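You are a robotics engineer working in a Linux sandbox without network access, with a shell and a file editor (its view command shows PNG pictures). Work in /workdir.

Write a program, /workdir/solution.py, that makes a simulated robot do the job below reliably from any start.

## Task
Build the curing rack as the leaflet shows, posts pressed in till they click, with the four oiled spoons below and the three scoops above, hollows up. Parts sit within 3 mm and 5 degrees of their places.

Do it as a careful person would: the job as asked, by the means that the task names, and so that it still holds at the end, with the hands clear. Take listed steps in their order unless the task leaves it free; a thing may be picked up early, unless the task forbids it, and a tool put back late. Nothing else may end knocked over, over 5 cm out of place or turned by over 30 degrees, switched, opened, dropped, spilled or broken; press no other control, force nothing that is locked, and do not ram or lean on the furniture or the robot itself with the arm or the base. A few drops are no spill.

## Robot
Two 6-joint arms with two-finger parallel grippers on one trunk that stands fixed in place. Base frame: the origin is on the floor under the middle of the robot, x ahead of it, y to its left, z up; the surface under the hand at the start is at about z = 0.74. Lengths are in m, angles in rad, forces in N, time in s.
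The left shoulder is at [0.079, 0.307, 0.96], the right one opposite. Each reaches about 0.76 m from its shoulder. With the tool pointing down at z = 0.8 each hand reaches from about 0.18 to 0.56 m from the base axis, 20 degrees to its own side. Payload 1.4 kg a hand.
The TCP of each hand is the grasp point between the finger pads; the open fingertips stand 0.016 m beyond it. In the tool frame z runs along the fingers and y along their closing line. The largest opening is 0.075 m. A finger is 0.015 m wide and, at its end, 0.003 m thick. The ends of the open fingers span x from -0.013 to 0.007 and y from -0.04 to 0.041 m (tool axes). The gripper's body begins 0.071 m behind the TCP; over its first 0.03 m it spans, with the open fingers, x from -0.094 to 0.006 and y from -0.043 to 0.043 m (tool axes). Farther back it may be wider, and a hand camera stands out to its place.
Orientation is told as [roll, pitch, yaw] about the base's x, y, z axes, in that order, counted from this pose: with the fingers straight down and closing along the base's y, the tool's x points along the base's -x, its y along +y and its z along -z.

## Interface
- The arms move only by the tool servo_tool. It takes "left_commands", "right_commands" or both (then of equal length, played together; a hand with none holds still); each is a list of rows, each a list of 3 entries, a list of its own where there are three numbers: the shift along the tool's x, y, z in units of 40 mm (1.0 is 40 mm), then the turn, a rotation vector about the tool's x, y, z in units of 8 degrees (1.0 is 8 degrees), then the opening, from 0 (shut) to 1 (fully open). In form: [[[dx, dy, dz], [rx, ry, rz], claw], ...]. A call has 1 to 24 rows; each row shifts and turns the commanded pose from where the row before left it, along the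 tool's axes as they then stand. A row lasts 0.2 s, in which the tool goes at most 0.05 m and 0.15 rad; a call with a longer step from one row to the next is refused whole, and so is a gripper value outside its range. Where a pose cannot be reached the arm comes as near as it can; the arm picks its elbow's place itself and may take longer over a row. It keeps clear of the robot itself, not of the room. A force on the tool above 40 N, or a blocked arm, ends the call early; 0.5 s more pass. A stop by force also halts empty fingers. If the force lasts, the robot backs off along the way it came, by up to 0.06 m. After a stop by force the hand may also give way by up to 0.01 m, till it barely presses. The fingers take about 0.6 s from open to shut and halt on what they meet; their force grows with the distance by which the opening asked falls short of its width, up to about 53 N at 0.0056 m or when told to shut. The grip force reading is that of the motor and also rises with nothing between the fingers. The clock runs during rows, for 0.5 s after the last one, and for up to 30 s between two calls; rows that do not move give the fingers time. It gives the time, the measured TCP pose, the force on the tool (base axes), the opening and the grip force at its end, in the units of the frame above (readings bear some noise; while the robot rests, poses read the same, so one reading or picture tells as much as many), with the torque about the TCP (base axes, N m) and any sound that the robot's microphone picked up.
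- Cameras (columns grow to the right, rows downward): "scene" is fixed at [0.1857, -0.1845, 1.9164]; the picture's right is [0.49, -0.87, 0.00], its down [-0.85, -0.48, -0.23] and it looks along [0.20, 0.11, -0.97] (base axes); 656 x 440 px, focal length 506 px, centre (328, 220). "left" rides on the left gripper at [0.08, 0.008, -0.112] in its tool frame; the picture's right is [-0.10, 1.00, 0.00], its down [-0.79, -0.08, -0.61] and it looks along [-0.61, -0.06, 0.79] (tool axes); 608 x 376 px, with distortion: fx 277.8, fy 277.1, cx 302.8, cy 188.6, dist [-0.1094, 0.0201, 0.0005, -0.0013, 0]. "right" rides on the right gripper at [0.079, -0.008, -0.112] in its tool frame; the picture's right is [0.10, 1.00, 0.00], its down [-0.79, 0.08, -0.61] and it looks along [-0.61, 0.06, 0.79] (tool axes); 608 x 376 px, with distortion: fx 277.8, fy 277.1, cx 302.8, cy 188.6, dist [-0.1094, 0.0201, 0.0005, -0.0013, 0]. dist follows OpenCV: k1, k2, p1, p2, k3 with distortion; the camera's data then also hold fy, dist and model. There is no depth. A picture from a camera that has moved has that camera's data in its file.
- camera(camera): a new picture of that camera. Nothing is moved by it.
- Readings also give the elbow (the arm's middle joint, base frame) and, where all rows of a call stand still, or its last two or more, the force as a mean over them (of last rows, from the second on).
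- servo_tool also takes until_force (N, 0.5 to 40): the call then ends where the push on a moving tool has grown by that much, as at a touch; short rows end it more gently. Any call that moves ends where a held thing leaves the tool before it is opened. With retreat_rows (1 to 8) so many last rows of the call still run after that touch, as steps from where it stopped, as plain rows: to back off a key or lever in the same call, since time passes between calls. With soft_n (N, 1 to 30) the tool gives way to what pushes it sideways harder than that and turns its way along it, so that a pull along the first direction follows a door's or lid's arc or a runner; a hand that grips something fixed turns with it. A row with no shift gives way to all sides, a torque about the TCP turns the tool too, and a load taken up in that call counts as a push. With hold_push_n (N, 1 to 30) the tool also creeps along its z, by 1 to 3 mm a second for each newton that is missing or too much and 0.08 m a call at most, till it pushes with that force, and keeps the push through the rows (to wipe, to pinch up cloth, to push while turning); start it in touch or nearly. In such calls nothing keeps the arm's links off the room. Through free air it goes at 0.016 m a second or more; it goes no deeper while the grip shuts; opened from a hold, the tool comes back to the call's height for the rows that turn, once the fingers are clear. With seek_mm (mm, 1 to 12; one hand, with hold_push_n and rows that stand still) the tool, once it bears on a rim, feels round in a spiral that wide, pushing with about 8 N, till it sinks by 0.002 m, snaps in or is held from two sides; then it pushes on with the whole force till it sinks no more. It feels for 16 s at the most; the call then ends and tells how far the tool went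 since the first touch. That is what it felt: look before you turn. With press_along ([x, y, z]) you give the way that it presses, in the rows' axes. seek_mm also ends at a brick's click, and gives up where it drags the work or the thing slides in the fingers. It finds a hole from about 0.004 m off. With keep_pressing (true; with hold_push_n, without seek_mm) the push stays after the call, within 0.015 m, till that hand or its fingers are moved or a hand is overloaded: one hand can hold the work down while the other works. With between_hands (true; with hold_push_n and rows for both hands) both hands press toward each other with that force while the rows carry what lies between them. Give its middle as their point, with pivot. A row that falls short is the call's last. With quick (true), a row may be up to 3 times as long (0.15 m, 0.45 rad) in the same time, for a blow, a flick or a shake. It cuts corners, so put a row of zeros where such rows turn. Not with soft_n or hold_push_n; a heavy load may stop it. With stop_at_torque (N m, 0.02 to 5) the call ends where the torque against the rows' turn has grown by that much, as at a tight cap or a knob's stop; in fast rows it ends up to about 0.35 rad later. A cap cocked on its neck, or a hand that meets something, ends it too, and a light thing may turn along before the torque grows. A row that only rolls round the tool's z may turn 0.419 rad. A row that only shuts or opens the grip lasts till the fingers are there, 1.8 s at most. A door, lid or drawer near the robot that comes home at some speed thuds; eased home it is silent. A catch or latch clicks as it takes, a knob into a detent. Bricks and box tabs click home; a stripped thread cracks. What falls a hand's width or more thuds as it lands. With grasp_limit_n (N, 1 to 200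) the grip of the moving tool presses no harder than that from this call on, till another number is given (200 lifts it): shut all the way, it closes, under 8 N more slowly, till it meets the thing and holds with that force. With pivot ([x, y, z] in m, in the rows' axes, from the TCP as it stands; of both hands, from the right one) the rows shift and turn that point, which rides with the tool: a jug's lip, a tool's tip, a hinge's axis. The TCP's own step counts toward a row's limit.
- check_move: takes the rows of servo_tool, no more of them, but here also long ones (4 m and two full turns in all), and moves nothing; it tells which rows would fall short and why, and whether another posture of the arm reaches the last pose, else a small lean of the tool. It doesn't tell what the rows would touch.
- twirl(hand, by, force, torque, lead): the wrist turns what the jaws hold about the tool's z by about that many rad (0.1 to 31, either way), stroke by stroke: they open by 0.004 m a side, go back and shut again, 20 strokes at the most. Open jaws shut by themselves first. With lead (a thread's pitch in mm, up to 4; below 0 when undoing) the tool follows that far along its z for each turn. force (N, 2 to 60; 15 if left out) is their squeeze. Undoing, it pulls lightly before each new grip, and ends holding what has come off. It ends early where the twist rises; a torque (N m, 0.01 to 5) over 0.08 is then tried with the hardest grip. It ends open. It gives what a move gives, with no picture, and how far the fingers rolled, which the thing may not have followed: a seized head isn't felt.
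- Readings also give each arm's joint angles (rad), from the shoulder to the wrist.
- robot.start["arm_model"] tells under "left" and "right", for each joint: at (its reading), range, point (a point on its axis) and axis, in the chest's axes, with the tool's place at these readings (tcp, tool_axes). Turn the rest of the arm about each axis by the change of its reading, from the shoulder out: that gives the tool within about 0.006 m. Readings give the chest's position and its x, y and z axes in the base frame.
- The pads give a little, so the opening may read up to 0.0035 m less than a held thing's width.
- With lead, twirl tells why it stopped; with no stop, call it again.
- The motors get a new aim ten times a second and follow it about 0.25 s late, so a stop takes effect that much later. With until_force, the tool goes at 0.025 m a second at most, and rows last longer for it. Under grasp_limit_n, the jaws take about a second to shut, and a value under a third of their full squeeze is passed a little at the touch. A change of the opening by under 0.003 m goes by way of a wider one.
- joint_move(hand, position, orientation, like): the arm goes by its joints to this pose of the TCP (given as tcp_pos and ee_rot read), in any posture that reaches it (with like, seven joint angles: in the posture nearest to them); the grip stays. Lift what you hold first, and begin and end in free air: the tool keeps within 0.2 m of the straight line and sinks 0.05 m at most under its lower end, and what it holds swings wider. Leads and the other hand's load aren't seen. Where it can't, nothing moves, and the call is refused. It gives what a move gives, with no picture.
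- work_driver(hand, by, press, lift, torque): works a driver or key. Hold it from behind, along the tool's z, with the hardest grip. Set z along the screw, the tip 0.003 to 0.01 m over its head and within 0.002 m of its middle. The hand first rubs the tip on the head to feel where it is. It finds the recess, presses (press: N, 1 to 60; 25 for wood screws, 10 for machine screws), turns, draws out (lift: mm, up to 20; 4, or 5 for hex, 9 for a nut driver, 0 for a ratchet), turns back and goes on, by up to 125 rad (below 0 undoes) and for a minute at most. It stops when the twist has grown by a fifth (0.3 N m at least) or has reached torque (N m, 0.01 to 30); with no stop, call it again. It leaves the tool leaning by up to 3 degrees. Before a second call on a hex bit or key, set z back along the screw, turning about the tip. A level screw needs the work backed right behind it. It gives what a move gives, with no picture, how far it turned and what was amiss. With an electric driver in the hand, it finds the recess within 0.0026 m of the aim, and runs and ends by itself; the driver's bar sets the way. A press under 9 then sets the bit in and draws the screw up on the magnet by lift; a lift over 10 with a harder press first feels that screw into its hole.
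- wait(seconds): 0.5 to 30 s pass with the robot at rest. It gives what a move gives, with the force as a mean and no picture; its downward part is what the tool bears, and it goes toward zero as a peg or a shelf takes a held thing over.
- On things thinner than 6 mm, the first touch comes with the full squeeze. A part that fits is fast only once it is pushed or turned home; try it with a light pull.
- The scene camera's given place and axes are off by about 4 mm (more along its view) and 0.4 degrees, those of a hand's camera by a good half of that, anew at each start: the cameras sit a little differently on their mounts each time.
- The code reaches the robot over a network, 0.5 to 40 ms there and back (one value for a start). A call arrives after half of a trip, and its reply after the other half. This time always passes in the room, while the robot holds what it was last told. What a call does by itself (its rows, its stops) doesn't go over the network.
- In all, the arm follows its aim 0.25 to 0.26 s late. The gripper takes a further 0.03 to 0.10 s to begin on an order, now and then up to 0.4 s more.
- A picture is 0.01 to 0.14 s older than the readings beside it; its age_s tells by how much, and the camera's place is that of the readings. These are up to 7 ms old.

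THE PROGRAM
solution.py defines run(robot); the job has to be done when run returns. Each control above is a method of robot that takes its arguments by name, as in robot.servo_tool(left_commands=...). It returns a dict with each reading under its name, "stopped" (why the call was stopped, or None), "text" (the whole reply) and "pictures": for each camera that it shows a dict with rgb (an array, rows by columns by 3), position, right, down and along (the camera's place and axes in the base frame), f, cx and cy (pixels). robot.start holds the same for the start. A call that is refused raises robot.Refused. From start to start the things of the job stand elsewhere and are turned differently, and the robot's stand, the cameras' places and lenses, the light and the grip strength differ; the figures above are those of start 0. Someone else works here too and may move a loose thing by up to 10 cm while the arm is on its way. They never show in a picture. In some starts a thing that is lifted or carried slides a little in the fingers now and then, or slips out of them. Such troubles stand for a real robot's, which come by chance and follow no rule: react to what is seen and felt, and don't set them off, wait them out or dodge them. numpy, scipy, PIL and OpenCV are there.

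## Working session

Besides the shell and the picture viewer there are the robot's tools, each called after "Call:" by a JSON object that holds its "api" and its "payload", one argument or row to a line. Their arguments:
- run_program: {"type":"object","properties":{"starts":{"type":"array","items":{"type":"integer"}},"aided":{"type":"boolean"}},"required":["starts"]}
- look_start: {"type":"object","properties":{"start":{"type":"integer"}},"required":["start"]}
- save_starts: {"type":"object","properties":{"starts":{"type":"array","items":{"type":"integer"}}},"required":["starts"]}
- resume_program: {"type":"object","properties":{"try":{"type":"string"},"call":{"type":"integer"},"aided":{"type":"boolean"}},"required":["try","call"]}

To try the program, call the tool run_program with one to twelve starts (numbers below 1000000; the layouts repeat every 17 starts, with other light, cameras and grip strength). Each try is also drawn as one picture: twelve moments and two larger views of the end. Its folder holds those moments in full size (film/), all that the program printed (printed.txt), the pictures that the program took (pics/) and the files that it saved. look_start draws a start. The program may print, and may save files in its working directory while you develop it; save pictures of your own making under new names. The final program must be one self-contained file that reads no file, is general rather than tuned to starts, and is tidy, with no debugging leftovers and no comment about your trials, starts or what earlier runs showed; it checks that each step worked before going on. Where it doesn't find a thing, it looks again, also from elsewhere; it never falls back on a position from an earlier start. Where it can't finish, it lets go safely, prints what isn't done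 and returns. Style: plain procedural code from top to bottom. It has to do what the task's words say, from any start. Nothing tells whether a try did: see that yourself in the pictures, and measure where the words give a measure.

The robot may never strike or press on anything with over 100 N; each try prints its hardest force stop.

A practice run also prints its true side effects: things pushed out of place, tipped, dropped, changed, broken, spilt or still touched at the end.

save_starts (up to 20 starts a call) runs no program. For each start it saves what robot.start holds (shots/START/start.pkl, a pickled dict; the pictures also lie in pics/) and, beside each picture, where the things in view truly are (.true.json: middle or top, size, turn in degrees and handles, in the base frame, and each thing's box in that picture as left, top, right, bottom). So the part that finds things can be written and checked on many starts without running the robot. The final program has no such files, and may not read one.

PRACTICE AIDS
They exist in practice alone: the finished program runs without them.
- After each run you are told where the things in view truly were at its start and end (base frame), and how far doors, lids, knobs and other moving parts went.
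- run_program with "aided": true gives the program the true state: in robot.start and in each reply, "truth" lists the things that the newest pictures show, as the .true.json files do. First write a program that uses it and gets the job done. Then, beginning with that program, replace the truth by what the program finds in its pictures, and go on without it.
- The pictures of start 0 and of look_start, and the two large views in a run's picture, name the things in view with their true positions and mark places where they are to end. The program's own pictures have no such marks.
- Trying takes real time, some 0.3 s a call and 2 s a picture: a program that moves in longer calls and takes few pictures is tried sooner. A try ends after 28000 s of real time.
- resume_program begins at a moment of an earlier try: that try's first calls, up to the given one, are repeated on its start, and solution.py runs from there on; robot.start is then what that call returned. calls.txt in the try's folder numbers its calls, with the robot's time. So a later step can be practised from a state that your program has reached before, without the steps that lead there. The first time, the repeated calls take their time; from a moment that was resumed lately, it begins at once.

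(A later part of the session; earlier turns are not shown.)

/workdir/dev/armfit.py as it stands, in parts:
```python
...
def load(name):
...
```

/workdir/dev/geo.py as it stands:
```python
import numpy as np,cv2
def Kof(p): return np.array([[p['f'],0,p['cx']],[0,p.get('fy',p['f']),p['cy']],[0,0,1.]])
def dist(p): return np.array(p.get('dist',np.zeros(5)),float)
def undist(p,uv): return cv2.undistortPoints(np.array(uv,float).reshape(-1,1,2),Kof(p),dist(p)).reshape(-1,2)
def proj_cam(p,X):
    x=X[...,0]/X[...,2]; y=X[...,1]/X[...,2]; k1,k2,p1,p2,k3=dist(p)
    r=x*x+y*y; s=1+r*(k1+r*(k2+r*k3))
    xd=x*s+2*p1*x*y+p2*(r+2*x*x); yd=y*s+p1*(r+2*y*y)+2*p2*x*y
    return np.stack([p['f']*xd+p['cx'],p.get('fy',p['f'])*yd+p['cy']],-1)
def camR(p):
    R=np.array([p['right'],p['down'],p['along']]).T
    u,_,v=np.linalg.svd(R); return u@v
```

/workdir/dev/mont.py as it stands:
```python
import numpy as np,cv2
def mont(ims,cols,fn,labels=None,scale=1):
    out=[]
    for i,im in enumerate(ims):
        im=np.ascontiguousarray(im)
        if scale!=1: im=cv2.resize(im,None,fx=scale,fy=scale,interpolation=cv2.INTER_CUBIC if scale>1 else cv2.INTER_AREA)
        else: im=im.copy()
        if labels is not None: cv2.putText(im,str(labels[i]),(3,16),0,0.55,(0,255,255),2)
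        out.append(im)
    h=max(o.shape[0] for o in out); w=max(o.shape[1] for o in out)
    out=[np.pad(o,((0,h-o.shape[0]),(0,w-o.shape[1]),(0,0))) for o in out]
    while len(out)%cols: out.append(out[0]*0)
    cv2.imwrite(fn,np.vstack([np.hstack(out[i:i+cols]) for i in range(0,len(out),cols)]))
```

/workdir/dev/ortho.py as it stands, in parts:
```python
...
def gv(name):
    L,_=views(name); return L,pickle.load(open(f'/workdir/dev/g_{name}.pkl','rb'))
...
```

View /workdir/v/a.png

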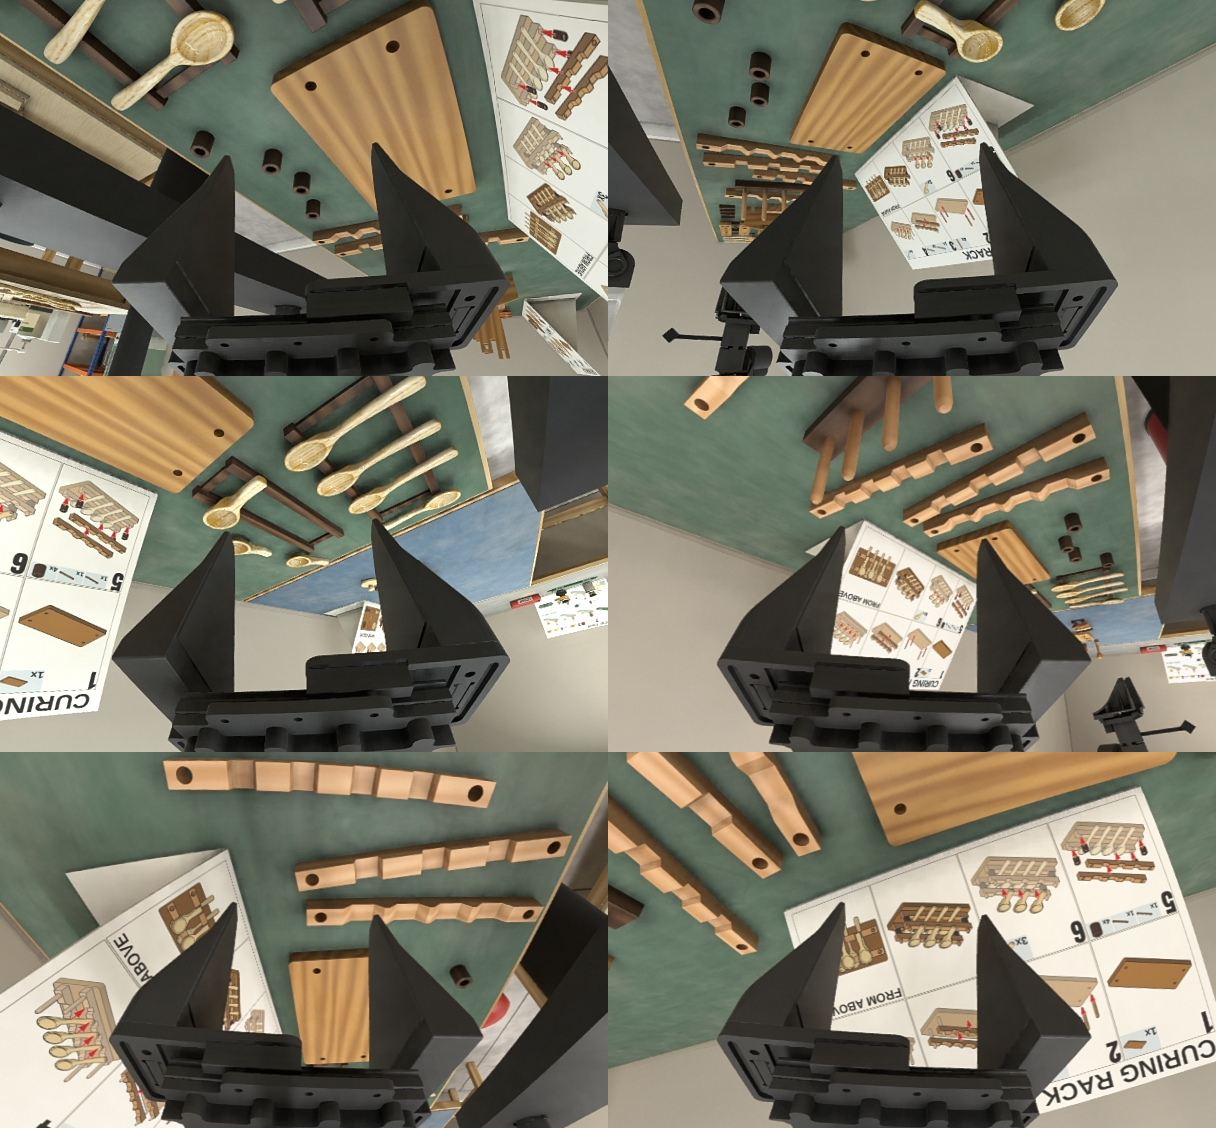

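View /workdir/v/b.png

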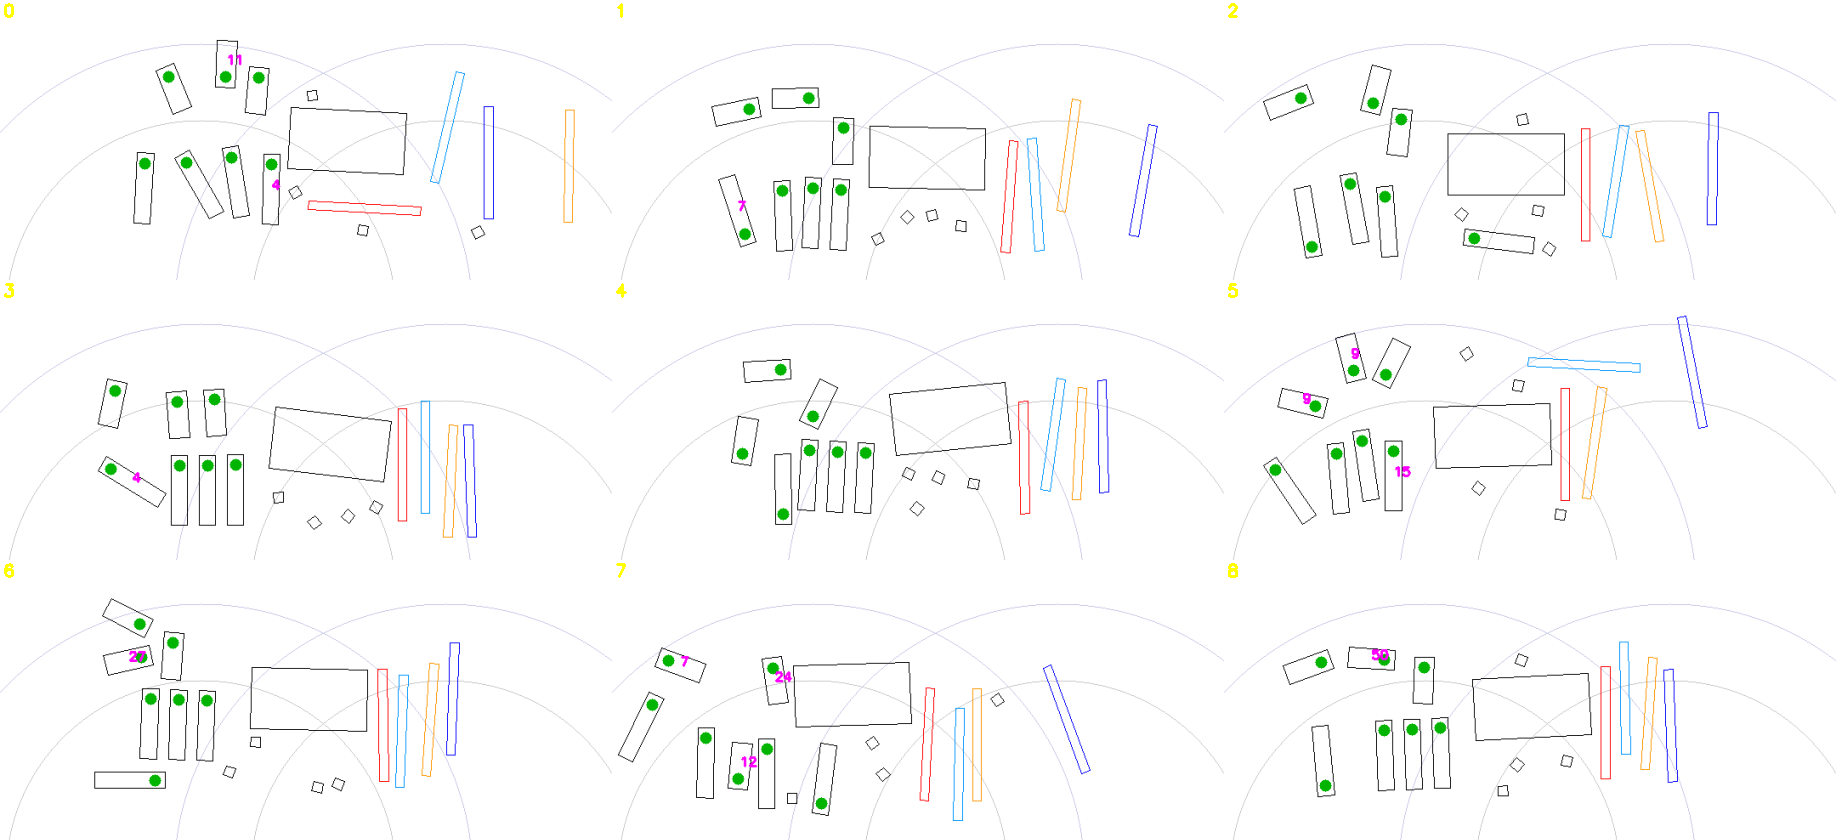

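View /workdir/v/c.png

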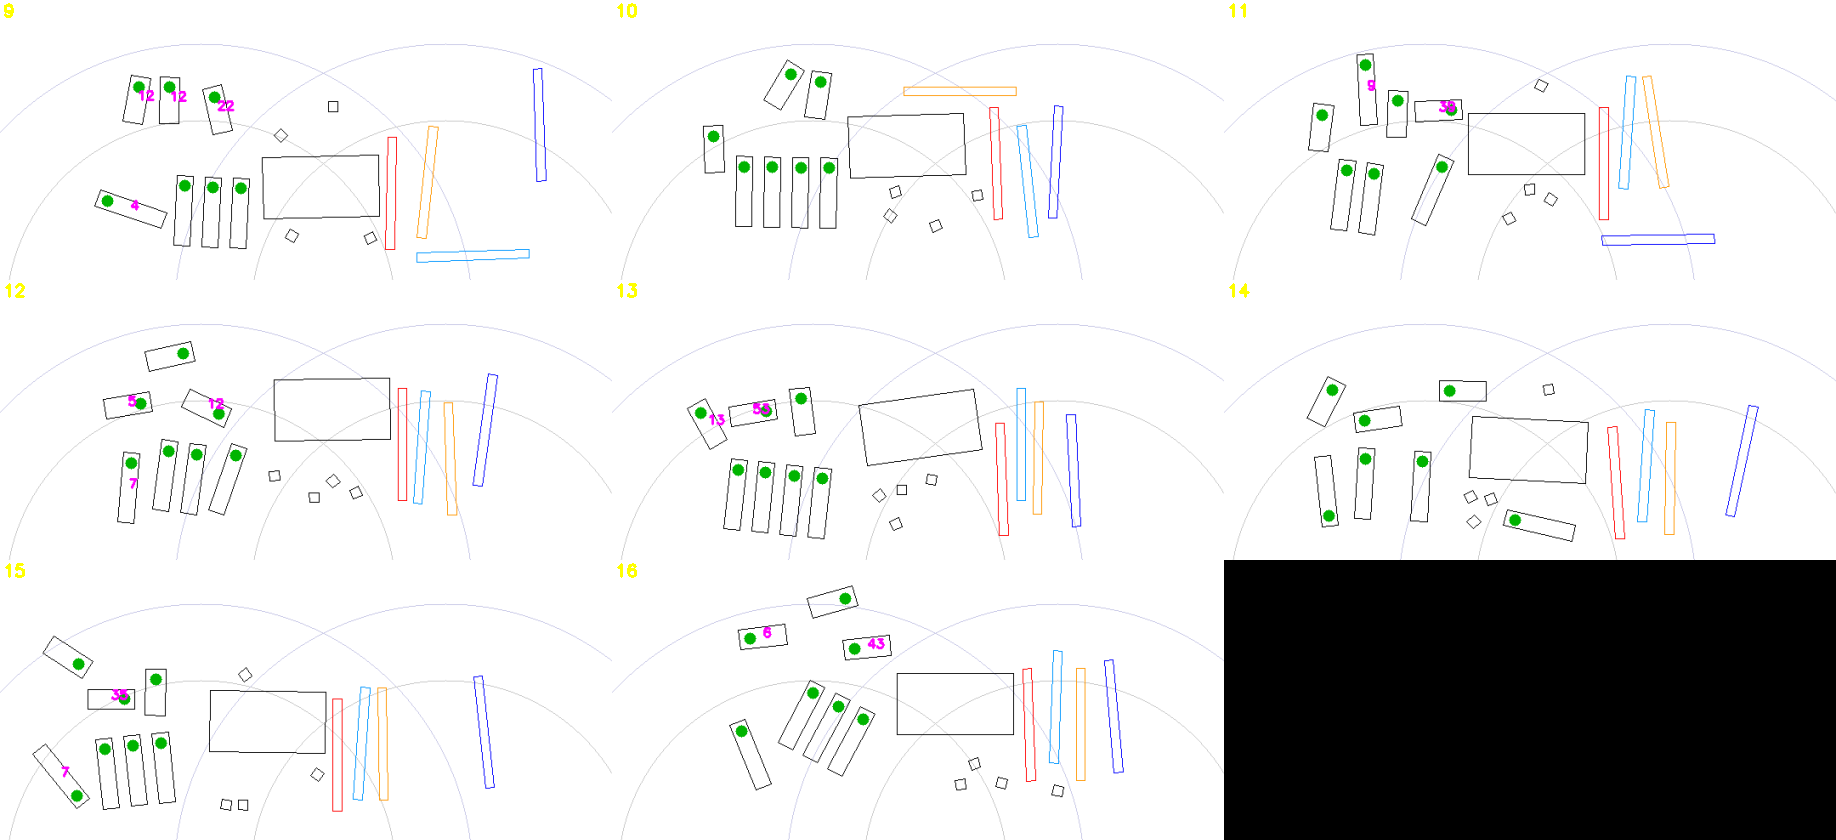

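```bash
cd /workdir/dev; cat > t7.py <<'E'
import pickle,numpy as np,cv2
from mont import mont
from geo import *; from kin import *
from ortho import gv
for s in range(0,17,3):
    S=pickle.load(open(f'/workdir/shots/{s}/start.pkl','rb'))
    print(s,S['chest position'],S['chest axes'],S['left_tcp_pos'],S['right_tcp_pos'])
print(S.keys())
ims=[]
for name in ['005_start1','005_start3','005_start10']:
    L,S=gv(name); T={}
    for l in L:
        for t in l['truth']: T[(t['name'],tuple(t['centre']))]=t
    for kind in ['oiled spoon','oiled scoop']:
        c=[]
        for t in T.values():
            if t['name']!=kind: continue
            for l,R,C,n in zip(L,S['R'],S['C'],S['nobs']):
                Y=(np.array(t['centre'])-C)@R
                if Y[2]<.05: continue
                u,v=proj_cam(l['pic'],Y)
                if 110<u<500 and 50<v<125: c.append((Y[2],u,v,l))
        c.sort(key=lambda x:x[0])
        for d,u,v,l in c[:6:2]:
            w=(.2 if 'spoon' in kind else .14)*278/d
            M=np.array([[w/400,0,u-w/2],[0,w/400,v-w*.35]])
            ims.append(cv2.warpAffine(l['pic']['rgb'][:,:,::-1],M,(400,280),flags=cv2.INTER_CUBIC|cv2.WARP_INVERSE_MAP))
mont(ims[:16],4,'/workdir/v/a.png')
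L=pickle.load(open('/workdir/runs/005_start3/log.pkl','rb'))
C=[l for l in L if l['tag']=='claw']
print([l['read'][l['cam']+'_gripper_width'] for l in C])
mont([((C[i]['pic']['rgb'][100:,:,::-1]/255.)**.5*255).astype('u1') for i in (0,3,5,6,9,11)],3,'/workdir/v/b.png')
E
python t7.py
```

```text
0 [0.0, 0.0, 0.9599] [[1.0, -0.0004, 0.0], [0.0004, 1.0, 0.0], [0.0, 0.0, 1.0]] [0.2914, 0.4087, 0.9577] [0.3062, -0.2499, 0.9915]
3 [-0.0001, -0.0001, 0.9601] [[1.0, -0.0004, 0.0], [0.0004, 1.0, 0.0], [0.0, 0.0, 1.0]] [0.2675, 0.0627, 1.0023] [0.3328, -0.214, 0.9603]
6 [0.0001, 0.0001, 0.9599] [[1.0, -0.0004, 0.0], [0.0004, 1.0, 0.0], [0.0, 0.0, 1.0]] [0.2728, 0.4394, 0.9781] [0.3081, -0.129, 0.9593]
9 [0.0, -0.0, 0.9601] [[1.0, -0.0004, 0.0], [0.0004, 1.0, 0.0], [0.0, 0.0, 1.0]] [0.2909, 0.4151, 0.9591] [0.3377, -0.2051, 0.9605]
12 [-0.0, -0.0001, 0.96] [[1.0, -0.0004, 0.0], [0.0004, 1.0, 0.0], [0.0, 0.0, 1.0]] [0.2713, 0.0394, 0.9892] [0.3434, -0.2586, 0.9591]
15 [0.0003, -0.0, 0.96] [[1.0, -0.0004, 0.0], [0.0004, 1.0, 0.0], [0.0, 0.0, 1.0]] [0.2889, 0.5645, 0.9596] [0.2668, -0.0565, 0.9594]
dict_keys(['stopped', 'text', 'time', 'left_tcp_pos', 'left_ee_rot', 'left_wrist_force', 'left_ft_torque', 'left_gripper_width', 'left_grasp_force', 'left_joint angles', 'left_elbow', 'right_tcp_pos', 'right_ee_rot', 'right_wrist_force', 'right_ft_torque', 'right_gripper_width', 'right_grasp_force', 'right_joint angles', 'right_elbow', 'chest position', 'chest axes', 'pictures', 'arm_model'])
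[0.0749, 0.056, 0.0381, 0.0233, 0.0108, 0.0001, 0.0749, 0.0559, 0.0378, 0.0228, 0.0113, 0.0001]
```

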